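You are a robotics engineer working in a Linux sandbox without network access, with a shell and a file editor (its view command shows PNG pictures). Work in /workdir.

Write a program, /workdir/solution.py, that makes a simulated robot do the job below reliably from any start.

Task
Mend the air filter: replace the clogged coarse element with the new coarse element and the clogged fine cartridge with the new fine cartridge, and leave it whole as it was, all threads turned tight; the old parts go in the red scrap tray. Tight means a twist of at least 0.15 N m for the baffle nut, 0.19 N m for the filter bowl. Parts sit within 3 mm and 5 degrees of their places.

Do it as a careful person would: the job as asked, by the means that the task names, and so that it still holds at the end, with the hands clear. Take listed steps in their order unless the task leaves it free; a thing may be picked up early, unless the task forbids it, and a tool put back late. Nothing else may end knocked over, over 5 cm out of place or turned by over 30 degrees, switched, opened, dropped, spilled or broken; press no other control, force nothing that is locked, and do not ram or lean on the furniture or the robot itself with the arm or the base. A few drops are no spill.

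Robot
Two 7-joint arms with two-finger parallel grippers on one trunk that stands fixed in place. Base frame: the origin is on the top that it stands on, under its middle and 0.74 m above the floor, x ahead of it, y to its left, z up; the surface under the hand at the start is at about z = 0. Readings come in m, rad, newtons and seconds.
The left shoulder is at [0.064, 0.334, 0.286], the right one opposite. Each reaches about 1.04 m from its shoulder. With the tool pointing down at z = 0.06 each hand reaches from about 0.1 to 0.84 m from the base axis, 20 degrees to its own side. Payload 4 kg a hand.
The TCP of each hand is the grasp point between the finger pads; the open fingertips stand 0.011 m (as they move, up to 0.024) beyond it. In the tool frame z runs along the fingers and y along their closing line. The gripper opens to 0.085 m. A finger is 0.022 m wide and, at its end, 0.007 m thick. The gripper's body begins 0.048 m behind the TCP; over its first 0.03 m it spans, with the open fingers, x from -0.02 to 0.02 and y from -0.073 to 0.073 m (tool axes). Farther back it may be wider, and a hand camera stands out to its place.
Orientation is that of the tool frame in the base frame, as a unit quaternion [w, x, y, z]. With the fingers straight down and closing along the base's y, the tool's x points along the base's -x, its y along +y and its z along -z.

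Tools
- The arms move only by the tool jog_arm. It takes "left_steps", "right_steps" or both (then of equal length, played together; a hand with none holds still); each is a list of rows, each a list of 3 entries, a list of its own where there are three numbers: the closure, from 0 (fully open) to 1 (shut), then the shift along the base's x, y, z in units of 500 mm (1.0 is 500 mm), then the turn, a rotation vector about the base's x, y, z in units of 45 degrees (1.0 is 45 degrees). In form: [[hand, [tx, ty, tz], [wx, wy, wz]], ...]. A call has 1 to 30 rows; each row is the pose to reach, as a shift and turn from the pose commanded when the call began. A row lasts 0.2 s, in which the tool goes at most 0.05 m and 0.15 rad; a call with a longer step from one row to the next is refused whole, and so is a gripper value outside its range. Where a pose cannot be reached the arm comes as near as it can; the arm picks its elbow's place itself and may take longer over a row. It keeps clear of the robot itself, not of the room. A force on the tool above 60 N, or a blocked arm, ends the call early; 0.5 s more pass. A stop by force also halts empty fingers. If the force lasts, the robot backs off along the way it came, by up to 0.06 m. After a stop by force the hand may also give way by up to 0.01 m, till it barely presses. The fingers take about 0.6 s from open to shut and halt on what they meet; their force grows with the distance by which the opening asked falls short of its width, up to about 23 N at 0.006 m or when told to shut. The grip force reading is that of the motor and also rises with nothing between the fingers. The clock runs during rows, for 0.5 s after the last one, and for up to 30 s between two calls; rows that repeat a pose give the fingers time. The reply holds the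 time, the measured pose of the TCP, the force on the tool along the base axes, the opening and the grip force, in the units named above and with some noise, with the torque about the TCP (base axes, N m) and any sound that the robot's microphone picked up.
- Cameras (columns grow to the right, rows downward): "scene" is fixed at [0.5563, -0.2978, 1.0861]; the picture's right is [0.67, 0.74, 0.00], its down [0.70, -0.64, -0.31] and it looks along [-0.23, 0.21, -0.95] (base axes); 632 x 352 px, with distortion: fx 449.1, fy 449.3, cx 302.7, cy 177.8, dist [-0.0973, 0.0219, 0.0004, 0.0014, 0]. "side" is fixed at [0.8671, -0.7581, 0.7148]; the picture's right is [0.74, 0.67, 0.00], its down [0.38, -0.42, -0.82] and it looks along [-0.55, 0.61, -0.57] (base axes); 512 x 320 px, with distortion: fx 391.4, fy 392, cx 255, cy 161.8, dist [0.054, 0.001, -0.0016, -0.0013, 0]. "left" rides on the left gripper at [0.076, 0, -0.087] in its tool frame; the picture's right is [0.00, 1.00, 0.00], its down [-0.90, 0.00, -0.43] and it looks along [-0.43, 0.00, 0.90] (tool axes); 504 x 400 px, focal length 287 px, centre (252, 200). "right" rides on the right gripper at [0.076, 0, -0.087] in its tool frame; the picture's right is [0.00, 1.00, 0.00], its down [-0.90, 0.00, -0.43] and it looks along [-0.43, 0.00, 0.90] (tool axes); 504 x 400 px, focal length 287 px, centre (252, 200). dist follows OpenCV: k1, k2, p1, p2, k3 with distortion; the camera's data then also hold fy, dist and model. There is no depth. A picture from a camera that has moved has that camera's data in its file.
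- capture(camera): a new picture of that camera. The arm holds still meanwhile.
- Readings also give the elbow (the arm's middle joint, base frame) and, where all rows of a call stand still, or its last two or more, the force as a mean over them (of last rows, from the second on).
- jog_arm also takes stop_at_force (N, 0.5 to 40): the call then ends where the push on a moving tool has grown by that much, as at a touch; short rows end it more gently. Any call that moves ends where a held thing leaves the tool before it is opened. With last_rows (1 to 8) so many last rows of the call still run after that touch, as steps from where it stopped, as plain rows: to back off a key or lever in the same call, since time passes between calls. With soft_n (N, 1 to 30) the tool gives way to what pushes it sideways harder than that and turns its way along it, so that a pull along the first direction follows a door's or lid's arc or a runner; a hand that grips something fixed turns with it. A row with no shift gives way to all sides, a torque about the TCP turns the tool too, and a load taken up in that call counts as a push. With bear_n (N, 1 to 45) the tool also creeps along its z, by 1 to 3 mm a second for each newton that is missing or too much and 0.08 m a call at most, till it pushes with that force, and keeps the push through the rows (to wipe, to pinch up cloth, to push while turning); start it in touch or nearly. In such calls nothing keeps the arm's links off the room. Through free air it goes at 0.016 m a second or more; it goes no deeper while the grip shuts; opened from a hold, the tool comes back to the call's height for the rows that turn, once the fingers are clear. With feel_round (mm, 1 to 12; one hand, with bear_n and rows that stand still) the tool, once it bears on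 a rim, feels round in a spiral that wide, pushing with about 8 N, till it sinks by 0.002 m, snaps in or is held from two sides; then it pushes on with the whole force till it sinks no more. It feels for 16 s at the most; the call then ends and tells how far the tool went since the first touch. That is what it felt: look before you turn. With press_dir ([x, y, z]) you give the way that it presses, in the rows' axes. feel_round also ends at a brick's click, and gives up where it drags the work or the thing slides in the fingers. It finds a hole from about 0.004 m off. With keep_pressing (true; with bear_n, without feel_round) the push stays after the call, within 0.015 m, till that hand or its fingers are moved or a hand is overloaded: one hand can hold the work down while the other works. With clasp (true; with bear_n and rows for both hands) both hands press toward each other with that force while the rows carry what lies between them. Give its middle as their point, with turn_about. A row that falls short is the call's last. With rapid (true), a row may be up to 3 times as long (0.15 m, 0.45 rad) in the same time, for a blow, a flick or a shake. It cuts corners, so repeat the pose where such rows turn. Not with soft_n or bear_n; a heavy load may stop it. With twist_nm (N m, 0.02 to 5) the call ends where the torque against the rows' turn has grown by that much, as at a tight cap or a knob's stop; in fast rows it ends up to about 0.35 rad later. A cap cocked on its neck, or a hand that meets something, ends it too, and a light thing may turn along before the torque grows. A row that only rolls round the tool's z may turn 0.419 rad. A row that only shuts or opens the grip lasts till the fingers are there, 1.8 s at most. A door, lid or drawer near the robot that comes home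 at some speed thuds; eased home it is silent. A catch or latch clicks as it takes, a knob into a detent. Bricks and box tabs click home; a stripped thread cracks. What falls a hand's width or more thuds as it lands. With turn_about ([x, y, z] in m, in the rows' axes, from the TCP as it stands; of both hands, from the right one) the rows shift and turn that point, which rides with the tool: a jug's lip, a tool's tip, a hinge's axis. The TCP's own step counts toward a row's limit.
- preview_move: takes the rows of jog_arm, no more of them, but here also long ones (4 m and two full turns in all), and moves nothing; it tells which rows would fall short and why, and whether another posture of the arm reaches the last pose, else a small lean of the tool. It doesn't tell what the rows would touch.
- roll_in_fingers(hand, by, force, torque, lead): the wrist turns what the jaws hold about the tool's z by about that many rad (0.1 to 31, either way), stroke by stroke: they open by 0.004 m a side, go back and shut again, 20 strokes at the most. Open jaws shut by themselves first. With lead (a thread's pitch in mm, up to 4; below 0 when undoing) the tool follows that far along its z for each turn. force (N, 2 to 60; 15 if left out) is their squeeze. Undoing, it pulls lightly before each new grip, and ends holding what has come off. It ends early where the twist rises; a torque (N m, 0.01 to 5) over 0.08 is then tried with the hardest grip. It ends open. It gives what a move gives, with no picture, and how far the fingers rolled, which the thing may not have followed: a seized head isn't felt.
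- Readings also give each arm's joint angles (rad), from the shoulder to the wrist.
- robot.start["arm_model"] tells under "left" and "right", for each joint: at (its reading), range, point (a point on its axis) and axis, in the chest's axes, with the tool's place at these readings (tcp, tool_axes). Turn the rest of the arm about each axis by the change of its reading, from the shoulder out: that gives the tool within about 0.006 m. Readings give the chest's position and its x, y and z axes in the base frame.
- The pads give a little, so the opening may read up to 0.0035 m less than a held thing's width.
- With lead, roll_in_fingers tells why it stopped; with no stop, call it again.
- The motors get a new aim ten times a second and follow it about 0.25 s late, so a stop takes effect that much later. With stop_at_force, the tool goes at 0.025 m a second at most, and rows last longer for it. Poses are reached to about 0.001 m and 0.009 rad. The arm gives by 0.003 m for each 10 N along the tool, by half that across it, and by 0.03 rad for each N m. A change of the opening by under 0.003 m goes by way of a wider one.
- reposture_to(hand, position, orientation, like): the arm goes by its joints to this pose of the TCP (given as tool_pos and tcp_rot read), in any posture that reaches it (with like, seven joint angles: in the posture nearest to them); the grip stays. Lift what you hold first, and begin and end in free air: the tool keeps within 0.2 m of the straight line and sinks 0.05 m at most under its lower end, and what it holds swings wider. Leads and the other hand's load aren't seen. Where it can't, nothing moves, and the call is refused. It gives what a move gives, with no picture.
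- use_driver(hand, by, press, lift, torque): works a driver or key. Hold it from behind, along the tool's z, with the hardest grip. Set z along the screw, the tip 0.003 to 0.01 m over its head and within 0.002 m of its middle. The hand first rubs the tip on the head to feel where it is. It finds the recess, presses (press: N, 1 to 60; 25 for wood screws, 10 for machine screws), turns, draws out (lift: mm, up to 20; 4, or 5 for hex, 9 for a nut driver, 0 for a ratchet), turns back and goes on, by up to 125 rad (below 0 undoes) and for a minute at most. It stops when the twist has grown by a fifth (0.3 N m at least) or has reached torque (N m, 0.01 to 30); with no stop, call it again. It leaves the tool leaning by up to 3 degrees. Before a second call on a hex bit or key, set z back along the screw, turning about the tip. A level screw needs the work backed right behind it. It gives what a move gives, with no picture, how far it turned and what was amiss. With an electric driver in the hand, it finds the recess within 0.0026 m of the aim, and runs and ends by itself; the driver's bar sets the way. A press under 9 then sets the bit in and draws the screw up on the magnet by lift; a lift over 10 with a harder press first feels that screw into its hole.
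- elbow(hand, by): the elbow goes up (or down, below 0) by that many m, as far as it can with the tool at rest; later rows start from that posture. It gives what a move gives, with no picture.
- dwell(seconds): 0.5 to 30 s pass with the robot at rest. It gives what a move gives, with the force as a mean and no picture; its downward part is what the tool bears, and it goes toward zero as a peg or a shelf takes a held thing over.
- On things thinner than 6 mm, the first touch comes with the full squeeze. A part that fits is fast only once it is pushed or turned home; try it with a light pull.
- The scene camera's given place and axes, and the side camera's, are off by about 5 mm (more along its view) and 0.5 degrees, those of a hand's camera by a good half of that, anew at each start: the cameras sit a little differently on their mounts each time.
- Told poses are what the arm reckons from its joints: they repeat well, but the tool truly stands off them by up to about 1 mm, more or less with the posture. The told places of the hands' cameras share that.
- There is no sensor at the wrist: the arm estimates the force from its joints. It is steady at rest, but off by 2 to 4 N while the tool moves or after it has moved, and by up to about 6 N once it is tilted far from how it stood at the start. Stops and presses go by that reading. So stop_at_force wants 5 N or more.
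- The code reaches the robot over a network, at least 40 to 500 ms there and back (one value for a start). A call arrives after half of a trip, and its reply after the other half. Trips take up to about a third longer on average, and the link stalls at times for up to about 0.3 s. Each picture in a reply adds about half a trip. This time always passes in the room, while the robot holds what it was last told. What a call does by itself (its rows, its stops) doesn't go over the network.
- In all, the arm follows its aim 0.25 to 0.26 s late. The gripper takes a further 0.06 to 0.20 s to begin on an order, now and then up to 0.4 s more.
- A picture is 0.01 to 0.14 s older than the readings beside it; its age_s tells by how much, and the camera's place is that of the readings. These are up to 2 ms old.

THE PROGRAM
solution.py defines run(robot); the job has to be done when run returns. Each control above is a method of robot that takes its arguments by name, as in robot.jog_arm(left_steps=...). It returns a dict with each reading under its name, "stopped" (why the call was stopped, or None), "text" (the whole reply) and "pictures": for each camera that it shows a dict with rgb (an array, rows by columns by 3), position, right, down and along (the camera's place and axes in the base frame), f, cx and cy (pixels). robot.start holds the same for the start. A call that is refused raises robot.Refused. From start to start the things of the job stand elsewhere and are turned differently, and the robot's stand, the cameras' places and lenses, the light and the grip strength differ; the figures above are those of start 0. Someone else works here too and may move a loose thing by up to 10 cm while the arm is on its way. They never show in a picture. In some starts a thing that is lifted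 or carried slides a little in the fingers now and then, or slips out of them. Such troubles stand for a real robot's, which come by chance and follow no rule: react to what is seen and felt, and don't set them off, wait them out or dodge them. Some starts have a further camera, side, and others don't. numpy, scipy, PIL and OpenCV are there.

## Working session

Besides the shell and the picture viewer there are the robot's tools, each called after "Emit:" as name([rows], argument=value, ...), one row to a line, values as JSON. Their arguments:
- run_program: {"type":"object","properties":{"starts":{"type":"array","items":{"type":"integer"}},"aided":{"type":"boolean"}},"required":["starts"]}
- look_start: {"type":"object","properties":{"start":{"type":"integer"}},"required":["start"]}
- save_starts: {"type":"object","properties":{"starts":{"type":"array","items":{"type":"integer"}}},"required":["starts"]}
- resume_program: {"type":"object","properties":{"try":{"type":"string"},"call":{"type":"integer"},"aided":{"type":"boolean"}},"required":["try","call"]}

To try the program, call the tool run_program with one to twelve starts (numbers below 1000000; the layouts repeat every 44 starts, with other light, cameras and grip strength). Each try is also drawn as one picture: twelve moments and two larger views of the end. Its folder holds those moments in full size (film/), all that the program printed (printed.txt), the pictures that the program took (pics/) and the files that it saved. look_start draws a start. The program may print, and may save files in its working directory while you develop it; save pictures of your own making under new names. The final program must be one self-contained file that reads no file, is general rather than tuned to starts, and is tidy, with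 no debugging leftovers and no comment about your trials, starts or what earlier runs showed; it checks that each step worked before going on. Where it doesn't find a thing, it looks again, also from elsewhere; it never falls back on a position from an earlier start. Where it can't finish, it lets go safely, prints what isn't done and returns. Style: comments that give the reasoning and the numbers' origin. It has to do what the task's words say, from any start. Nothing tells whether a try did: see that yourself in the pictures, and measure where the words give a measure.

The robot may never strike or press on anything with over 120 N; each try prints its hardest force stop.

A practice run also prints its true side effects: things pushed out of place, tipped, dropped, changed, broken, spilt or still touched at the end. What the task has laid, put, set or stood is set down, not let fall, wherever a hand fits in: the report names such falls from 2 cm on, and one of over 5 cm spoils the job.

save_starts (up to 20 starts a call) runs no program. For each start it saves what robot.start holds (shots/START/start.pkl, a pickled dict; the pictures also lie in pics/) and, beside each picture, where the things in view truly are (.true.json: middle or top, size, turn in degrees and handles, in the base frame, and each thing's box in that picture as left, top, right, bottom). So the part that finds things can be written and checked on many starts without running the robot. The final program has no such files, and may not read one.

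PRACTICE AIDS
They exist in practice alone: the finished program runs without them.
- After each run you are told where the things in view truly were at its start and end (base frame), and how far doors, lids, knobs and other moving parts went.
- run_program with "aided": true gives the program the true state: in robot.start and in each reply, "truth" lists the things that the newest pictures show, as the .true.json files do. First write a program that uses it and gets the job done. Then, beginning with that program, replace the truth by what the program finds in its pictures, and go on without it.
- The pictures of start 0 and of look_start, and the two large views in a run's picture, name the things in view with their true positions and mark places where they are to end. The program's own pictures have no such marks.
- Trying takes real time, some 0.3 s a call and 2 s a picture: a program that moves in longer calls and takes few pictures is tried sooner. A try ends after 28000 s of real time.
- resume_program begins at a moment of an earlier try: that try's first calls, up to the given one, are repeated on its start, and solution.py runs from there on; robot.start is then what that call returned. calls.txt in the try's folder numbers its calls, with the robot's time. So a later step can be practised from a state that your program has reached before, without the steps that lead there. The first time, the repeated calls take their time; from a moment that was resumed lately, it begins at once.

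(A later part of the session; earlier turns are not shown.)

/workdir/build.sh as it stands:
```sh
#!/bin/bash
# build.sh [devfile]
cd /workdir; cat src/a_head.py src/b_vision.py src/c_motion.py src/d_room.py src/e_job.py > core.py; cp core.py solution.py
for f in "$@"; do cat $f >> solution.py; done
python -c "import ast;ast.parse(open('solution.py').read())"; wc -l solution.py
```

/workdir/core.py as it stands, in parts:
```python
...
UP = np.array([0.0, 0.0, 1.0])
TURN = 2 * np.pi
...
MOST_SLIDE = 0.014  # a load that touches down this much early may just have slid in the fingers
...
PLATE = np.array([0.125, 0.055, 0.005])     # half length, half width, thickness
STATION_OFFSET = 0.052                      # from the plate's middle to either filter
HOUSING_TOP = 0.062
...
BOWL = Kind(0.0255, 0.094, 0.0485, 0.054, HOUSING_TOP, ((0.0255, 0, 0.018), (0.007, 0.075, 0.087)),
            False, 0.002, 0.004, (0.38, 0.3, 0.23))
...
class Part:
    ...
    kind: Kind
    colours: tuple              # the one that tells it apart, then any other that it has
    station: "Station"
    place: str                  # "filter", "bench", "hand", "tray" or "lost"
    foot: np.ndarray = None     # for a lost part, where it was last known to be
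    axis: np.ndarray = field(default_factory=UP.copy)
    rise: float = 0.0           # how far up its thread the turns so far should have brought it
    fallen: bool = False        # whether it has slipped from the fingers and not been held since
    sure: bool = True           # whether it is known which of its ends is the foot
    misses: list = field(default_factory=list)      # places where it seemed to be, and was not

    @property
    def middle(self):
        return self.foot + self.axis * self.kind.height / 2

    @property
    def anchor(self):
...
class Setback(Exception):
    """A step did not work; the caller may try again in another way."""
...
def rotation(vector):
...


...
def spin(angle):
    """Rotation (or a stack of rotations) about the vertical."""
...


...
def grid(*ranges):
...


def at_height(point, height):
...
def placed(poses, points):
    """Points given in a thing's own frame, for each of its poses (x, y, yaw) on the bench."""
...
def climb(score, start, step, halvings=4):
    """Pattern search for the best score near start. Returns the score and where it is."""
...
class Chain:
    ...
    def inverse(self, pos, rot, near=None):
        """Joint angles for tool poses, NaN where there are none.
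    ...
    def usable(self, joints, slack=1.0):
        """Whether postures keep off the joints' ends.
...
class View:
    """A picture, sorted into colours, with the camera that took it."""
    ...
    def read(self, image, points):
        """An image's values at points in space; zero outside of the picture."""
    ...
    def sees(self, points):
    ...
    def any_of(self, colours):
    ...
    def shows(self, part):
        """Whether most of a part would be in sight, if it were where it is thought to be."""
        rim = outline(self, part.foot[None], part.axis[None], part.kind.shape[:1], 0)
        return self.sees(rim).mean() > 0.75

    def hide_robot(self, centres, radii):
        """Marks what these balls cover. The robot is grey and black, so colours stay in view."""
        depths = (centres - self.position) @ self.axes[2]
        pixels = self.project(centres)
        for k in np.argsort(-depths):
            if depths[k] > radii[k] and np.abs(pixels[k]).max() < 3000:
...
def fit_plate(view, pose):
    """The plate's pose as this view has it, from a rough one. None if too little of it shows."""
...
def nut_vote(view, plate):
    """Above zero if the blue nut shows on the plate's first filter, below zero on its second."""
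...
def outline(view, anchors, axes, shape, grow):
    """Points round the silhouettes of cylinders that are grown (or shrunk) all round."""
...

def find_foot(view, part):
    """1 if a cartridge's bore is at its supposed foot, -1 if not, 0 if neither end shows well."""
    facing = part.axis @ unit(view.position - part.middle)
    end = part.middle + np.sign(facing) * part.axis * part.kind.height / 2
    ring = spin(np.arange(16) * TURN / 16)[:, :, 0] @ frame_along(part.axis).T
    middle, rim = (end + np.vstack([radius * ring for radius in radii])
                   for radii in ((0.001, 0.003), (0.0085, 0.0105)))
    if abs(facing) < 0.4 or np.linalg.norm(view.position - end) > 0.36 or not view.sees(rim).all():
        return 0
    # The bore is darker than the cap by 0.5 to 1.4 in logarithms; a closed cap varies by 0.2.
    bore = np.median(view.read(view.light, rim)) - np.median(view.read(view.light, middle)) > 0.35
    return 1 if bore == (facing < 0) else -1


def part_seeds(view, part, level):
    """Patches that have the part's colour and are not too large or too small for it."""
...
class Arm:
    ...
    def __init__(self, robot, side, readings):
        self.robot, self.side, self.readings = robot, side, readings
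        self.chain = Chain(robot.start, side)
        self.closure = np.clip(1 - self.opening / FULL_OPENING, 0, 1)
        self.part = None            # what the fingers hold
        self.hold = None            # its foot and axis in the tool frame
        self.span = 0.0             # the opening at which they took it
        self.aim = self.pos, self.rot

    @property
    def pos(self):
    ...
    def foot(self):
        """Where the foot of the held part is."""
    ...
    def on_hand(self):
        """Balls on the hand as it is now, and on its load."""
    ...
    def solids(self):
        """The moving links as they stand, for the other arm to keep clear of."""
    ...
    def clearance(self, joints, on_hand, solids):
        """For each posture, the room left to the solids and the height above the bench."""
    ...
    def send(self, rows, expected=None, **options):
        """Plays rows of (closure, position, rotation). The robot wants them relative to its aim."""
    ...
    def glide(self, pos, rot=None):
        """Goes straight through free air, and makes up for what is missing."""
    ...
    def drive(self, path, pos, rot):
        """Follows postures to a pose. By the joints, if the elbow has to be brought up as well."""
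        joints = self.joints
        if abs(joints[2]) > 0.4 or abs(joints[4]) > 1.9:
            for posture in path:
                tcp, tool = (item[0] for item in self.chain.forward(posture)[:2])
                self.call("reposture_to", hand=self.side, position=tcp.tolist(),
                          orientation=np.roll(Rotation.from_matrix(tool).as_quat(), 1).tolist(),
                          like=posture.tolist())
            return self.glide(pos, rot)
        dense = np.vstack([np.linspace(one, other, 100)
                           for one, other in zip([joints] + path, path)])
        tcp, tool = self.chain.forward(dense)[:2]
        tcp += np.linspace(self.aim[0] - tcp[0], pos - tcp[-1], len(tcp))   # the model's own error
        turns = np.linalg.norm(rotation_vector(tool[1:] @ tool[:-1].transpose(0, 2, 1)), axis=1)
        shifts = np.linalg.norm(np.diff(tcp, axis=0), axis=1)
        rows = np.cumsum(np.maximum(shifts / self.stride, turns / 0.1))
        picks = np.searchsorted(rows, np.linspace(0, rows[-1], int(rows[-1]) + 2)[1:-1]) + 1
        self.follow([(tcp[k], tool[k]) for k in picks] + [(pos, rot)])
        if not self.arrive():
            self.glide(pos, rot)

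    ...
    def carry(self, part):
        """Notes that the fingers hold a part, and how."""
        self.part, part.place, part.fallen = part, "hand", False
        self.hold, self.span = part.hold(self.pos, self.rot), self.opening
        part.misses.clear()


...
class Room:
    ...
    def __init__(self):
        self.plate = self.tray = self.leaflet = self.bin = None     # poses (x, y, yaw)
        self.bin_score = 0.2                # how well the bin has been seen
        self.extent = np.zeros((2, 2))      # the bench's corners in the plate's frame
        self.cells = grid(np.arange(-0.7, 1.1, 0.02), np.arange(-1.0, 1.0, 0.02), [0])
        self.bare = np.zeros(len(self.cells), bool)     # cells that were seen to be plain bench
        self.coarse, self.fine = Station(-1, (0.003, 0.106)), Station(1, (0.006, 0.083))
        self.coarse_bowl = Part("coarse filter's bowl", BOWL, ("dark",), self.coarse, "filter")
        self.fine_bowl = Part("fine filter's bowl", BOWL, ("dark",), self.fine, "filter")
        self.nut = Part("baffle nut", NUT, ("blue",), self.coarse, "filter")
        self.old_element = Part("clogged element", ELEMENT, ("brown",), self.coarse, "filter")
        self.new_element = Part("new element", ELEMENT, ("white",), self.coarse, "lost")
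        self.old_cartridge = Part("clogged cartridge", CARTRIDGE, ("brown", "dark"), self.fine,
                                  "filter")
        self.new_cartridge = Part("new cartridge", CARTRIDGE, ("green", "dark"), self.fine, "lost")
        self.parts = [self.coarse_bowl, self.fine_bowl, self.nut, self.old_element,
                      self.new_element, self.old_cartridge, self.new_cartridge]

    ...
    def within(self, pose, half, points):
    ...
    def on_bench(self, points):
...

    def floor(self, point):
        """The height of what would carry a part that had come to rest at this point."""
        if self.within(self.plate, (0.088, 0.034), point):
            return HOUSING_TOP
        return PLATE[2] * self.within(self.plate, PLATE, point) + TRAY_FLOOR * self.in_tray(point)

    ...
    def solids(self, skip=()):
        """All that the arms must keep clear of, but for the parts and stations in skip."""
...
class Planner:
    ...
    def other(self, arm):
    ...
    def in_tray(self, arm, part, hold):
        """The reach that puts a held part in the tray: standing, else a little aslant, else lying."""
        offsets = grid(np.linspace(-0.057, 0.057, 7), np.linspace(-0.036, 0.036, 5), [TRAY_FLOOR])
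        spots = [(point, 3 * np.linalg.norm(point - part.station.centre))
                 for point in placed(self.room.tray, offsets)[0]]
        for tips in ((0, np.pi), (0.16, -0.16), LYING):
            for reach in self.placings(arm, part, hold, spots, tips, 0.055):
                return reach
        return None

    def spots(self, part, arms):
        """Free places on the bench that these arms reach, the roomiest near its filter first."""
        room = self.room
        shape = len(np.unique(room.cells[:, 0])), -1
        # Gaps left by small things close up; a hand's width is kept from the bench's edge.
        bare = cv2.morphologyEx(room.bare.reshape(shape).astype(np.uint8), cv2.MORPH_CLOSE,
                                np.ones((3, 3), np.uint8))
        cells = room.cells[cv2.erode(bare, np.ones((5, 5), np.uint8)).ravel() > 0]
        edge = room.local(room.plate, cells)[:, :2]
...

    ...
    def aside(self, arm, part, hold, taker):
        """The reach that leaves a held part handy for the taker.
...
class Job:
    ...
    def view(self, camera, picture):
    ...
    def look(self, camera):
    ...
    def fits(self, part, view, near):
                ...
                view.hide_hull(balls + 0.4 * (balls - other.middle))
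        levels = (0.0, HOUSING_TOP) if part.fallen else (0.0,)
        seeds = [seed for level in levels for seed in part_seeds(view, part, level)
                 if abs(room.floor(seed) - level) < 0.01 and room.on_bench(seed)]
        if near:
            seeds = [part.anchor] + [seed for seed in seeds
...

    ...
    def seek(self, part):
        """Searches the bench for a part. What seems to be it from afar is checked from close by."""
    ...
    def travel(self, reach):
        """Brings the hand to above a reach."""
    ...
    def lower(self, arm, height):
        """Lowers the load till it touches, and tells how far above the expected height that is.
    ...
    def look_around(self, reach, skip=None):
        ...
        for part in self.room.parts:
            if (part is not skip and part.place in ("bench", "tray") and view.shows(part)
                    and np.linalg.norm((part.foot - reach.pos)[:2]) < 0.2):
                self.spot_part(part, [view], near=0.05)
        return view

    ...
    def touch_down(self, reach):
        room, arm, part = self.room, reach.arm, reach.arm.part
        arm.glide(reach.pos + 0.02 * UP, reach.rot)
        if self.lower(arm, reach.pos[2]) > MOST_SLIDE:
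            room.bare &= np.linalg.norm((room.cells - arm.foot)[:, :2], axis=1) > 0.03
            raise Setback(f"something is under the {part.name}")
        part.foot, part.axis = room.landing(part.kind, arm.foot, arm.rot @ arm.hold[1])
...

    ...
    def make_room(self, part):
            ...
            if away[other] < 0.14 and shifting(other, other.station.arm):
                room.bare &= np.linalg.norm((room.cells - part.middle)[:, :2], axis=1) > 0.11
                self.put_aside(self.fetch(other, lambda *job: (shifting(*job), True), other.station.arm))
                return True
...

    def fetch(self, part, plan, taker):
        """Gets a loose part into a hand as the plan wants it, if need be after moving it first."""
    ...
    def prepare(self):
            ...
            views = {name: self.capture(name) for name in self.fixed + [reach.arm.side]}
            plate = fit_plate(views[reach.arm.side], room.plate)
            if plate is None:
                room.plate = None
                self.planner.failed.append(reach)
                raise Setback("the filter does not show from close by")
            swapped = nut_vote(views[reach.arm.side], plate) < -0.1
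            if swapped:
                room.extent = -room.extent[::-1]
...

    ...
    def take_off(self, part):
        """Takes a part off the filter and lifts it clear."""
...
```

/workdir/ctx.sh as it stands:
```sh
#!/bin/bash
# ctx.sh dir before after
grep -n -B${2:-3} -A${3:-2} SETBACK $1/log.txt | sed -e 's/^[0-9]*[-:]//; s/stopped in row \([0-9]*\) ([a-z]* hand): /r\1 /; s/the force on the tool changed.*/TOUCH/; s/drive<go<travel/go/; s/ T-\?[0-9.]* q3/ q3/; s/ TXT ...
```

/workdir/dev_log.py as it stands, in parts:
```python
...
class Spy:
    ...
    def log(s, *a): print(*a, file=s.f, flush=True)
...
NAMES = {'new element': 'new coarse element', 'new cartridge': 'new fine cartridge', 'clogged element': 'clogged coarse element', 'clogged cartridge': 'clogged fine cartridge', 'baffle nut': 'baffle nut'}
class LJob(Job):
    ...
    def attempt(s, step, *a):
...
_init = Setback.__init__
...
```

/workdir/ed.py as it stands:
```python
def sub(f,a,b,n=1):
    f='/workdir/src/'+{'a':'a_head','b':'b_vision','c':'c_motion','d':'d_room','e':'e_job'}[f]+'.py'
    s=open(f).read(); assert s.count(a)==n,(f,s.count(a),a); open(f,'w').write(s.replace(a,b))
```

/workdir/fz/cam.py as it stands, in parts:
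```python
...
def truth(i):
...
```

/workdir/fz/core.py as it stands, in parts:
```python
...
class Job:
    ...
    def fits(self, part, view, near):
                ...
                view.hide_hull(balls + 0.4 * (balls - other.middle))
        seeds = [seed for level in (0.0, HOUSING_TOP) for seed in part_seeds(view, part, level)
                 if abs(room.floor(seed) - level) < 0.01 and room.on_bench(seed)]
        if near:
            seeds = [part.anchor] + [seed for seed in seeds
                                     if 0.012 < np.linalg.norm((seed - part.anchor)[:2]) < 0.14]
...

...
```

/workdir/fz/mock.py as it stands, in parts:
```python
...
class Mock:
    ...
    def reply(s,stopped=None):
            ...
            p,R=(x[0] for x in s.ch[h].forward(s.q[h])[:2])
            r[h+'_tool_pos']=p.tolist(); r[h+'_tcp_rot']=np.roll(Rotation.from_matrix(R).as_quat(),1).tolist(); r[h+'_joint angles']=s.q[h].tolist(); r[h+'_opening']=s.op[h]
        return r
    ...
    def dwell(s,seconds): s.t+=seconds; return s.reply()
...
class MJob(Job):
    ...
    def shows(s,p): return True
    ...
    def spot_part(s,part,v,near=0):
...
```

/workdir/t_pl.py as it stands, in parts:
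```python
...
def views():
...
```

```bash
cd /workdir && cat > t_pl2.py <<'EOF'
from t_pl import *
def find_plug(view, centre):
    """Where the drain plug on top of a fitted bowl puts that filter's axis. None if it does not show."""
    def score(points):
        feet = np.column_stack([points, np.full(len(points), BOWL.seat)])
        inner, outer = (view.read(view.light, outline(view, feet, np.tile(UP, (len(feet), 1)), BOWL.shape[1:], grow)) for grow in (-0.0012, 0.0012))
        return np.tanh((outer - inner) / 0.3).mean(axis=1)
    around = np.arange(-0.03, 0.031, 0.0015)
    points = centre[:2] + grid(around, around)
    return climb(score, points[np.argmax(score(points))], (0.001, 0.001), 2)
seen=set(); rng=np.random.default_rng(0); E=[]
for d,x,p,t in views():
    key=(d.split('_')[1],tuple(np.round(p['position'],2)))
    if key in seen: continue
    seen.add(key); v=View(p); c=placed(t,[-0.052,0,0])[0,0]
    s,q=find_plug(v,c+rng.normal(size=3)*0.005); f=fit_plate(v,t)
    e=1000*((q-c[:2])@spin(t[2])[:2,:2]); E.append(e); ef=1000*((placed(f,[-0.052,0,0])-c)[0,0]@spin(t[2]))[:2]
    r=np.array(p['position'][:2])-c[:2]; r/=np.linalg.norm(r)
    print(d[5:],'%.2f'%s,e.round(1),'toward cam %.1f'%(1000*(q-c[:2])@r),ef.round(1))
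E=np.array(E); print(np.abs(E).mean(0),np.abs(E).max(0))
EOF
python t_pl2.py
```

```text
021_start0 0.98 [-2.1  1.1] toward cam -2.2 [-2.1  0.5]
022_start1 0.97 [0.4 1.3] toward cam -0.9 [ 1. -0.]
022_start10 0.99 [ 1.8 -0.5] toward cam -1.5 [0.3 1.8]
022_start105 0.98 [-4.1 -1.6] toward cam -4.4 [-22.4  -0.1]
022_start12 0.99 [-1.1 -0.3] toward cam -1.2 [-2.5  1.9]
022_start16 0.98 [-3.   0.2] toward cam 2.6 [-5.2 -1.9]
022_start19 0.99 [-1.7  1.1] toward cam -1.9 [-1.5 -2.5]
022_start33 0.98 [0.3 0.2] toward cam 0.4 [-0.7  0.6]
022_start39 1.00 [ 5. -1.] toward cam -3.7 [2.9 2.5]
022_start41 0.96 [4.  2.6] toward cam -0.3 [3.6 3.6]
022_start5 0.99 [-0.5  2.7] toward cam 0.6 [-1.   3.2]
022_start6 0.98 [ 1.9 -3.5] toward cam -3.7 [ 1.  -4.2]
022_start7 0.99 [-0.5 -0.9] toward cam -0.8 [-0.2 -0.8]
024_start1002 0.99 [-0.5 -1. ] toward cam -0.9 [-1.  -0.8]
024_start1003 0.96 [-0.3  0.9] toward cam 0.1 [-2.7  2.3]
024_start1008 0.99 [-2.8 -3.3] toward cam -1.5 [-5.4 -0.9]
024_start1013 0.99 [-1.3 -2. ] toward cam 0.9 [-1.  -3.1]
024_start1022 1.00 [ 2.5 -3.3] toward cam -4.1 [ 0.8 -0.8]
024_start1027 0.98 [-2.5 -0.9] toward cam 0.4 [-3.4  0.2]
024_start1030 0.98 [-1.3  2.7] toward cam -3.0 [-1.5  3.1]
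024_start1036 1.00 [-1.4 -1.7] toward cam -0.6 [-4.4  2.4]
025_start1003 0.97 [0.5 0.4] toward cam 0.2 [-2.7 -1.2]
025_start33 0.98 [0.4 0.1] toward cam 0.4 [0.3 0.3]
026_start11 0.97 [-2.8  2. ] toward cam -2.0 [-2.2  2.9]
026_start13 0.98 [2.6 1.5] toward cam -0.1 [1.8 2.6]
026_start14 0.86 [ 1.4 -1.8] toward cam 0.4 [-0.2 -0.7]
026_start15 0.98 [-1.3 -0.3] toward cam 0.5 [-3.7  3.4]
026_start2 1.00 [ 3.4 -2.9] toward cam -4.3 [ 1.8 -0.8]
026_start3 0.97 [-1.4  1.6] toward cam -2.1 [-0.5  0.1]
026_start4 1.00 [ 2.3 -2.5] toward cam -3.4 [-1.2  2.1]
026_start8 0.99 [4.4 3.8] toward cam -1.5 [3.5 3.4]
026_start9 0.96 [-5.7  0.2] toward cam -5.2 [-17.7   0.8]
[2.04111221 1.56514559] [5.67741646 3.81306146]
```

```bash
cd /workdir && python - <<'EOF'
from ed import sub
sub('b','''def find_foot(view, part):''','''def find_plug(view, centre):
    """A filter's axis, from the black drain plug on its bowl. None if that does not show near centre."""
    def score(points):
        feet = np.column_stack([points, np.full(len(points), BOWL.seat)])
        inner, outer = (view.read(view.light, outline(view, feet, 0 * feet + UP, BOWL.shape[1:], grow))
                        for grow in (-0.0012, 0.0012))
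        return np.tanh((outer - inner) / 0.3).mean(axis=1)

    around = np.arange(-0.03, 0.031, 0.0015)
    points = centre[:2] + grid(around, around)
    value, point = climb(score, points[np.argmax(score(points))], (0.001, 0.001), 2)
    return at_height(point, 0) if value > 0.7 else None


def find_foot(view, part):''')
sub('b','''        return self.sees(rim).mean() > 0.75
''','''        return self.sees(rim).mean() > 0.75

    def misses(self, part):
        """Whether a part's place is in sight, and the part is plainly not there."""
        inside = outline(self, part.foot[None], part.axis[None], part.kind.shape[:1], -0.004)
        return self.shows(part) and self.read(self.any_of(part.colours), inside).mean() < 0.1
''')
sub('e','''            plate = fit_plate(views[reach.arm.side], room.plate)
            if plate is None:
                room.plate = None
                self.planner.failed.append(reach)
                raise Setback("the filter does not show from close by")
            swapped = nut_vote(views[reach.arm.side], plate) < -0.1
''','''            close = views[reach.arm.side]
            plate, axis = fit_plate(close, room.plate), find_plug(close, room.coarse.centre)
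            if axis is None:
                room.plate = None
                self.planner.failed.append(reach)
                raise Setback("the filter does not show from close by")
            # From here the plate's ends are hidden, so it gives only the direction.
            yaw = (room.plate if plate is None else plate)[2]
            plate = axis + spin(yaw) @ (STATION_OFFSET, 0, yaw)
            swapped = nut_vote(close, plate) < -0.1
''')
sub('e','''            if (part is not skip and part.place in ("bench", "tray") and view.shows(part)
                    and np.linalg.norm((part.foot - reach.pos)[:2]) < 0.2):
                self.spot_part(part, [view], near=0.05)
''','''            if (part is not skip and part.place in ("bench", "tray") and view.misses(part)
                    and np.linalg.norm((part.foot - reach.pos)[:2]) < 0.2):
                self.spot_part(part, [view])
''')
sub('e','''        levels = (0.0, HOUSING_TOP) if part.fallen else (0.0,)
        seeds = [seed for level in levels for seed in part_seeds(view, part, level)
                 if abs(room.floor(seed) - level) < 0.01 and room.on_bench(seed)]
''','''        seeds = [seed for level in (0.0, HOUSING_TOP) for seed in part_seeds(view, part, level)
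                 if abs(room.floor(seed) - level) < 0.01 and room.on_bench(seed)
                 and (part.fallen or not room.within(room.plate, PLATE, seed))]
''')
sub('c','''np.linspace(one, other, 100)''','''np.linspace(one, other, 500)''')
sub('c','''            self.aim = self.pos, self.rot
            raise Setback(f"the {self.side} hand fell short''','''            # An aim that is out of reach is given up by the robot; one that meets resistance is kept.
            if np.linalg.norm(self.readings[self.side + "_contact_force"]) < 8:
                self.aim = self.pos, self.rot
            raise Setback(f"the {self.side} hand fell short''')
sub('e','''        arm.glide(reach.pos + 0.02 * UP, reach.rot)
        if self.lower(arm, reach.pos[2]) > MOST_SLIDE:
            room.bare &= np.linalg.norm((room.cells - arm.foot)[:, :2], axis=1) > 0.03
''','''        if self.lower(arm, reach.pos[2]) > MOST_SLIDE:
            room.shunned.append((arm.foot, 0.04))
''')
sub('e','''                room.bare &= np.linalg.norm((room.cells - part.middle)[:, :2], axis=1) > 0.11
''','''                room.shunned.append((part.middle, 0.14))
''')
sub('d','''        self.coarse, self.fine = Station''','''        self.shunned = []       # circles (middle, radius) in which nothing is to be set down
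        self.coarse, self.fine = Station''')
sub('d','''    def floor(self, point):''','''    def allowed(self, points):
        """Those of the points that are not shunned."""
        for middle, radius in self.shunned:
            points = points[np.linalg.norm((points - middle)[:, :2], axis=1) > radius]
        return points

    def floor(self, point):''')
sub('d','''                 for point in placed(self.room.tray, offsets)[0]]''','''                 for point in self.room.allowed(placed(self.room.tray, offsets)[0])]''')
sub('d','''        cells = room.cells[cv2.erode(bare, np.ones((5, 5), np.uint8)).ravel() > 0]''','''        cells = room.allowed(room.cells[cv2.erode(bare, np.ones((5, 5), np.uint8)).ravel() > 0])''')
EOF
sed -i "s/r\[h+'_opening'\]=s.op\[h\]/r[h+'_opening']=s.op[h]; r[h+'_contact_force']=[0,0,0]/" mock.py; ./build.sh; ./ctx.sh runs/026_start15 7 12 | cut -c1-150
```

```text
2113 solution.py
   SPOT new element True [0.2264 0.3333 0.017 ] [0. 0. 1.] err [-2.6  2.3  0. ]
 78  257.9 go<approach r p(0.2272 0.3335 0.1353) y-0.79 tl0.004 o0.0500 F(2 0 -0) q3 -0.03 q7 1.02 n2
 79  262.6 probe<descend<grasp<fetch r p(0.2265 0.3328 0.0401) y-0.79 tl0.004 o0.0500 F(1 1 0) q3 -0.01 q7 1.02 n3
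 80  264.4 shut<grasp<fetch<fit r p(0.2265 0.3329 0.0403) y-0.78 tl0.004 o0.0259 F(2 1 -1) q3 -0.01 q7 1.03 n1
 81  268.0 regrip<grasp<fetch<fit r p(0.2267 0.3336 0.0405) y-2.36 tl0.002 o0.0259 F(1 -0 -0) q3 0.29 q7 -0.43 n11
 82  269.5 glide<grasp<fetch<fit r p(0.2268 0.3335 0.1006) y-2.36 tl0.002 o0.0259 F(1 -1 -1) q3 0.29 q7 -0.44 n4
 83  273.2 go<insert r p(0.2002 0.1318 0.1650) y-2.36 tl0.004 o0.0000 F(1 0 -2) q3 0.34 q7 -0.31 n13 STOP r13 the held thing left the tool; the comm
SETBACK the new element slipped out of the fingers
RECOVER
 84  275.9 recover<recover dwell {'seconds': 2}
 85  277.4 open<recover<recover r p(0.2003 0.1319 0.1648) y-2.36 tl0.004 o0.0504 F(1 -1 -1) q3 0.34 q7 -0.31 n1
 86  279.9 probe<rise<recover<recover r p(0.2003 0.1319 0.2100) y-2.36 tl0.004 o0.0504 F(1 -0 -1) q3 0.35 q7 -0.33 n2
 87  281.0 open<approach<take_off<fit r p(0.2003 0.1321 0.2099) y-2.36 tl0.004 o0.0437 F(1 -0 -2) q3 0.35 q7 -0.33 n1
 88  283.0 go<approach r p(0.2005 0.1316 0.1662) y-1.77 tl0.009 o0.0437 F(2 -1 -1) q3 0.17 q7 0.19 n6
 89  286.3 probe<descend<take_off<fit r p(0.1999 0.1322 0.1019) y-1.77 tl0.009 o0.0437 F(1 1 -0) q3 0.17 q7 0.21 n2
 90  287.5 shut<take_off<fit r p(0.2000 0.1322 0.1017) y-1.77 tl0.008 o0.0059 F(-0 -0 0) q3 0.17 q7 0.21 n1
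SETBACK the fingers shut to 0.006 m, not on the new element
RECOVER
 91  288.9 open<recover<recover r p(0.2001 0.1322 0.1017) y-1.77 tl0.006 o0.0504 F(0 -0 -0) q3 0.17 q7 0.21 n1
 92  293.2 probe<rise<recover<recover r p(0.2003 0.1320 0.1919) y-1.77 tl0.006 o0.0504 F(1 0 -1) q3 0.18 q7 0.18 n3
 93  293.2 capture<look<tour<seek capture {'camera': 'right'}
   SPOT new element False False False err False
 94  293.2 capture<look<tour<seek capture {'camera': 'scene'}
   SPOT new element True [0.2448 0.3706 0.013 ] [0.86 0.52 0.  ] err [3.8 6.6 0. ]
 95  297.7 go<visit r p(0.2446 0.3307 0.1609) y-1.57 tl0.003 o0.0504 F(1 1 -0) q3 0.13 q7 0.31 n6
 96  297.7 capture<look<inspect<seek capture {'camera': 'right'}
   SPOT new element True [0.2396 0.3681 0.013 ] [0.86 0.52 0.  ] err [-1.4  4.1  0. ]
 97  299.7 open<approach<fetch<fit l p(-0.3035 0.5395 0.4400) y1.08 tl0.004 o0.0483 F(0 0 -2) q3 0.73 q7 -1.41 n1
 98  305.5 drive<go<make_way<travel r p(0.4013 -0.2839 0.4348) y-1.76 tl0.032 o0.0500 F(0 1 -1) q3 0.27 q7 1.30 n21
```

```bash
cd /workdir && python - <<'EOF'
from ed import sub
sub('e','''                room.shunned.append((part.middle, 0.14))
''','''                part.crowded = True
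''')
sub('e','''room.shunned.append((arm.foot, 0.04))''','''room.taken.append(arm.foot)''')
sub('d','''        self.shunned = []       # circles (middle, radius) in which nothing is to be set down
''','''        self.taken = []         # places where a load has met something that was not seen
''')
sub('d','''        """Those of the points that are not shunned."""
        for middle, radius in self.shunned:
            points''','''        """Those of the points at which a part may be set down."""
        circles = [(point, 0.04) for point in self.taken]
        circles += [(part.middle, 0.14) for part in self.parts if part.crowded]
        for middle, radius in circles:
            points''')
sub('a','''    sure: bool''','''    crowded: bool = False       # whether its neighbours have to make room for the hand
    sure: bool''')
sub('c','''part.place, part.fallen = part, "hand", False''','''part.place, part.fallen, part.crowded = part, "hand", False, False''')
EOF
cat > dev_flip.py <<'EOF'


# ---- DEV flip
class FJob(LJob):
    def toss(s, arm):
        part = arm.part; rng = s.rng
        reach = s.planner.aside(arm, part, arm.hold, arm); s.travel(reach)
        pos = at_height(reach.pos, 0.13); arm.glide(pos)
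        d = spin(rng.uniform(0, TURN))[:, 0] * 0.012; rot = arm.aim[1]
        for _ in range(6):
            tilted = rot @ rotation([0, rng.choice([-1, 1]) * rng.uniform(0.3, 0.8), 0])
            q = arm.chain.inverse(pos, tilted, arm.joints)
            if np.isfinite(q).all() and arm.chain.usable(q).all() and arm.clearance(q, arm.on_hand(), s.planner.solids(arm) + s.planner.other(arm).solids())[0][0] > 0.02:
                arm.glide(pos, tilted); break
        back, rot = rot, arm.aim[1]
        arm.part = None
        arm.send([(1.0 if k < 1 else 0.3, pos + k * d * 0.5, rot) for k in range(4)]); s.robot.dwell(seconds=3); arm.glide(at_height(pos, 0.2), back)
        part.place = 'lost'; part.foot = at_height(pos, 0); part.fallen = True
    def tilt(s, part):
        t = s.robot.truth.get(NAMES.get(part.name)) or {}
        s.robot.log('TRUE', part.name, t); print('TRUE', part.name, t.get('centre'), t.get('tilt')); return t.get('tilt', 0)
    def flip(s, part):
        for _ in range(7):
            s.toss(s.take_off(part) if part.place == 'filter' else s.fetch(part, s.planner.for_fitting, part.station.arm))
            s.seek(part)
            if s.tilt(part) > 150: return
    def run(s):
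        s.rng = np.random.default_rng(int(abs(s.arms[0].pos[0]) * 1e6)); r = s.room
        s.attempt(s.prepare); s.attempt(s.remove, r.coarse_bowl)
        s.attempt(s.flip, r.nut)
        print('fit', s.attempt(s.fit, r.nut)); s.look(r.coarse.arm.side); s.tilt(r.nut)
def run(robot):
    spy = Spy(robot)
    def init(self, *a): _init(self, *a); spy.log('SETBACK', *a)
    Setback.__init__ = init
    FJob(spy).run(); print('t', round(spy.t), 'calls', spy.n)
EOF
./build.sh dev_log.py dev_flip.py
```

```text
2208 solution.py
```

Emit:
run_program(starts=[9,14,3,4], aided=true)

```text
start 9: the program ran to its end; ended at 465 s after 149 calls; force stops 0; side effects: none; picture: runs/027_start9/film.png
truly, at the start (base frame, m): new coarse element middle [0.213, 0.015, 0.017], turned -92.0 degrees; new fine cartridge middle [0.268, -0.226, 0.028], turned -82.0 degrees; baffle nut middle [0.318, -0.1, 0.102], turned 0.0 degrees; filter bowl middle [0.318, -0.1, 0.109], turned 0.0 degrees; filter bowl middle [0.422, -0.1, 0.109], turned 0.0 degrees; clogged coarse element middle [0.318, -0.1, 0.079], turned 0.0 degrees; clogged fine cartridge middle [0.422, -0.1, 0.09], turned 0.0 degrees; red scrap tray top [0.63, -0.095, 0.004], turned 0.0 degrees; filter leaflet middle [0.489, 0.127, 0.133], turned -2.0 degrees
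truly, at the end (base frame, m): new coarse element middle [0.213, 0.015, 0.017], turned -92.0 degrees; new fine cartridge middle [0.268, -0.226, 0.028], turned -82.0 degrees; baffle nut middle [0.318, -0.1, 0.102], turned 148.0 degrees; filter bowl middle [0.4, -0.26, 0.047], turned -41.0 degrees; filter bowl middle [0.422, -0.1, 0.109], turned 0.0 degrees; clogged coarse element middle [0.318, -0.1, 0.079], turned 0.0 degrees; clogged fine cartridge middle [0.422, -0.1, 0.09], turned 0.0 degrees; red scrap tray top [0.63, -0.095, 0.004], turned 0.0 degrees; filter leaflet middle [0.489, 0.127, 0.133], turned -2.0 degrees; red scrap tray middle [0.63, -0.095, 0.018], turned 0.0 degrees
TRUE baffle nut [0.051, 0.213, 0.007] 180
Setback: the baffle nut slipped out of the fingers
fit True
TRUE baffle nut [0.318, -0.1, 0.102] 180
t 465 calls 149

start 14: the program ran to its end; ended at 1700 s after 805 calls; force stops 0; side effects: fl baffle on the floor; picture: runs/027_start14/film.png
truly, at the start (base frame, m): new coarse element middle [0.153, 0.011, 0.017], turned 113.0 degrees; new fine cartridge middle [0.116, -0.094, 0.028], turned 46.0 degrees; baffle nut middle [0.318, -0.1, 0.102], turned 0.0 degrees; filter bowl middle [0.318, -0.1, 0.109], turned 0.0 degrees; filter bowl middle [0.422, -0.1, 0.109], turned 0.0 degrees; clogged coarse element middle [0.318, -0.1, 0.079], turned 0.0 degrees; clogged fine cartridge middle [0.422, -0.1, 0.09], turned 0.0 degrees; red scrap tray top [0.63, -0.095, 0.004], turned 0.0 degrees; filter leaflet middle [0.471, 0.151, 0.133], turned 14.0 degrees; red scrap tray middle [0.63, -0.095, 0.018], turned 0.0 degrees
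truly, at the end (base frame, m): new coarse element middle [0.153, 0.011, 0.017], turned 113.0 degrees; new fine cartridge middle [0.116, -0.094, 0.028], turned 46.0 degrees; baffle nut middle [0.94, -0.404, -0.724], turned -26.0 degrees; filter bowl middle [0.36, -0.26, 0.047], turned -45.0 degrees; filter bowl middle [0.422, -0.1, 0.109], turned 0.0 degrees; clogged coarse element middle [0.318, -0.1, 0.079], turned 0.0 degrees; clogged fine cartridge middle [0.422, -0.1, 0.09], turned 0.0 degrees; red scrap tray top [0.63, -0.095, 0.004], turned 0.0 degrees; parts bin middle [-0.09, 0.3, 0.063], turned 3.0 degrees
Setback: the baffle nut is nowhere to be seen
Setback: the baffle nut is nowhere to be seen
Setback: the baffle nut is nowhere to be seen
Setback: the baffle nut is nowhere to be seen
Setback: the baffle nut is nowhere to be seen
Setback: the baffle nut is nowhere to be seen
Setback: the baffle nut is nowhere to be seen
Setback: the baffle nut is nowhere to be seen
Setback: the baffle nut is nowhere to be seen
Setback: the baffle nut is nowhere to be seen
Setback: the baffle nut is nowhere to be seen
Setback: the baffle nut is nowhere to be seen
Setback: the baffle nut is nowhere to be seen
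Setback: the baffle nut is nowhere to be seen
Setback: the baffle nut is nowhere to be seen
Setback: the baffle nut is nowhere to be seen
fit False
TRUE baffle nut [0.94, -0.404, -0.724] 90
t 1699 calls 805

start 3: the program ran to its end; ended at 474 s after 172 calls; force stops 0; side effects: none; picture: runs/027_start3/film.png
truly, at the start (base frame, m): new coarse element middle [0.284, 0.215, 0.017], turned 7.0 degrees; new fine cartridge middle [0.196, 0.144, 0.028], turned -71.0 degrees; baffle nut middle [0.2, -0.018, 0.102], turned -90.0 degrees; filter bowl middle [0.2, -0.018, 0.109], turned -90.0 degrees; filter bowl middle [0.2, -0.122, 0.109], turned -90.0 degrees; clogged coarse element middle [0.2, -0.018, 0.079], turned -90.0 degrees; clogged fine cartridge middle [0.2, -0.122, 0.09], turned -90.0 degrees; red scrap tray top [0.205, -0.33, 0.004], turned -90.0 degrees; filter leaflet middle [0.489, -0.104, 0.133], turned -103.0 degrees; red scrap tray middle [0.205, -0.33, 0.018], turned -90.0 degrees
truly, at the end (base frame, m): new coarse element middle [0.284, 0.215, 0.017], turned 7.0 degrees; new fine cartridge middle [0.196, 0.144, 0.028], turned -71.0 degrees; baffle nut middle [0.2, -0.018, 0.102], turned -74.0 degrees; filter bowl middle [0.325, 0.125, 0.047], turned -33.0 degrees; filter bowl middle [0.2, -0.122, 0.109], turned -90.0 degrees; clogged coarse element middle [0.2, -0.018, 0.079], turned -90.0 degrees; clogged fine cartridge middle [0.2, -0.122, 0.09], turned -90.0 degrees; red scrap tray top [0.205, -0.33, 0.004], turned -90.0 degrees; filter leaflet middle [0.489, -0.104, 0.133], turned -103.0 degrees; red scrap tray middle [0.205, -0.33, 0.018], turned -90.0 degrees
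TRUE baffle nut [0.013, -0.147, 0.007] 0
TRUE baffle nut [0.039, -0.156, 0.007] 0
TRUE baffle nut [0.033, -0.157, 0.007] 0
TRUE baffle nut [-0.048, -0.113, 0.007] 180
fit True
TRUE baffle nut [0.2, -0.018, 0.102] 180
t 474 calls 172

start 4: the program ran to its end; ended at 514 s after 176 calls; force stops 0; side effects: none; picture: runs/027_start4/film.png
truly, at the start (base frame, m): new coarse element middle [0.103, 0.139, 0.017], turned 14.0 degrees; new fine cartridge middle [0.203, 0.284, 0.028], turned -131.0 degrees; baffle nut middle [0.2, 0.132, 0.102], turned -90.0 degrees; filter bowl middle [0.2, 0.132, 0.109], turned -90.0 degrees; filter bowl middle [0.2, 0.028, 0.109], turned -90.0 degrees; clogged coarse element middle [0.2, 0.132, 0.079], turned -90.0 degrees; clogged fine cartridge middle [0.2, 0.028, 0.09], turned -90.0 degrees; red scrap tray top [0.205, -0.18, 0.004], turned -90.0 degrees; filter leaflet middle [0.5, 0.216, 0.133], turned -94.0 degrees; parts bin middle [0.6, 0.54, 0.063], turned -87.0 degrees
truly, at the end (base frame, m): new coarse element middle [0.103, 0.139, 0.017], turned 14.0 degrees; new fine cartridge middle [0.203, 0.284, 0.028], turned -131.0 degrees; baffle nut middle [0.2, 0.132, 0.102], turned 175.0 degrees; filter bowl middle [0.372, -0.119, 0.047], turned -81.0 degrees; filter bowl middle [0.2, 0.028, 0.109], turned -90.0 degrees; clogged coarse element middle [0.2, 0.132, 0.079], turned -90.0 degrees; clogged fine cartridge middle [0.2, 0.028, 0.09], turned -90.0 degrees; red scrap tray top [0.205, -0.18, 0.004], turned -90.0 degrees; filter leaflet middle [0.5, 0.216, 0.133], turned -94.0 degrees; red scrap tray middle [0.205, -0.18, 0.018], turned -90.0 degrees
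TRUE baffle nut [0.397, -0.239, 0.007] 0
TRUE baffle nut [0.527, -0.114, 0.007] 0
TRUE baffle nut [0.481, -0.107, 0.007] 0
TRUE baffle nut [0.226, -0.315, 0.007] 180
fit True
TRUE baffle nut [0.2, 0.132, 0.102] 180
t 514 calls 176
```

```bash
cd /workdir && ./build.sh && pgrep -af "fuzz|mock" ; grep -n "crowded\|taken\b" src/*.py | cut -c1-140; ./ctx.sh runs/027_start9 4 3 | cut -c1-150
```

```text
2116 solution.py
src/a_head.py:69:    crowded: bool = False       # whether its neighbours have to make room for the hand
src/c_motion.py:334:        self.part, part.place, part.fallen, part.crowded = part, "hand", False, False
src/d_room.py:13:        self.taken = []         # places where a load has met something that was not seen
src/d_room.py:56:        circles = [(point, 0.04) for point in self.taken]
src/d_room.py:57:        circles += [(part.middle, 0.14) for part in self.parts if part.crowded]
src/d_room.py:77:        """Its drawings of the parts must not be taken for the parts."""
src/d_room.py:115:        if self.plate is None:      # nothing is known yet, so all that is low counts as taken
src/e_job.py:303:            room.taken.append(arm.foot)
src/e_job.py:340:                part.crowded = True
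src/e_job.py:503:        """Makes the first stroke, slowly and with a light push, and tells if the thread has taken."""
src/e_job.py:596:        """After a setback: hands up, loads on the bench, and nothing taken for granted."""
 90  290.0 shut<grasp<fetch<fit r p(0.5433 -0.2794 0.0261) y1.97 tl0.004 o0.0310 F(-1 2 0) q3 0.17 q7 -1.10 n1
 91  293.6 regrip<grasp<fetch<fit r p(0.5434 -0.2791 0.0262) y-2.75 tl0.006 o0.0310 F(0 2 -1) q3 -0.22 q7 0.06 n11
 92  295.1 glide<grasp<fetch<fit r p(0.5440 -0.2796 0.0868) y-2.75 tl0.002 o0.0310 F(-0 2 -0) q3 -0.28 q7 0.08 n4
 93  297.9 go<insert r p(0.4644 -0.1794 0.1762) y-2.00 tl0.034 o0.0000 F(-1 2 0) q3 -0.52 q7 0.47 n21 STOP r11 the held thing left the tool; the comm
SETBACK the baffle nut slipped out of the fingers
RECOVER
 94  300.6 recover<recover dwell {'seconds': 2}
 95  301.9 open<recover<recover r p(0.4652 -0.1812 0.1755) y-2.00 tl0.038 o0.0500 F(0 1 -1) q3 -0.52 q7 0.47 n1
```

```bash
cd /workdir && timeout 200 python mock.py '[8,9]' | cut -c1-200; ./build.sh dev_log.py
```

```text
Both inserts are replaced, all threads are tight, the old parts are in the tray.
== 8 t 739 calls 230 cpu 6 q3 0.70 rep 13 ['right', 'right'] [6. 7. 1.] (True, 'bench', 'bench', True, 0.74, [[-0.6, -0.32], [0.61, 0.54]]) 
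Both inserts are replaced, all threads are tight, the old parts are in the tray.
== 9 t 785 calls 246 cpu 6 q3 0.86 rep 17 ['right', 'right'] [ 6. -2. -0.] (True, 'bench', 'bench', True, 0.54, [[-0.59, -0.32], [0.6, 0.53]]) 
2172 solution.py
```

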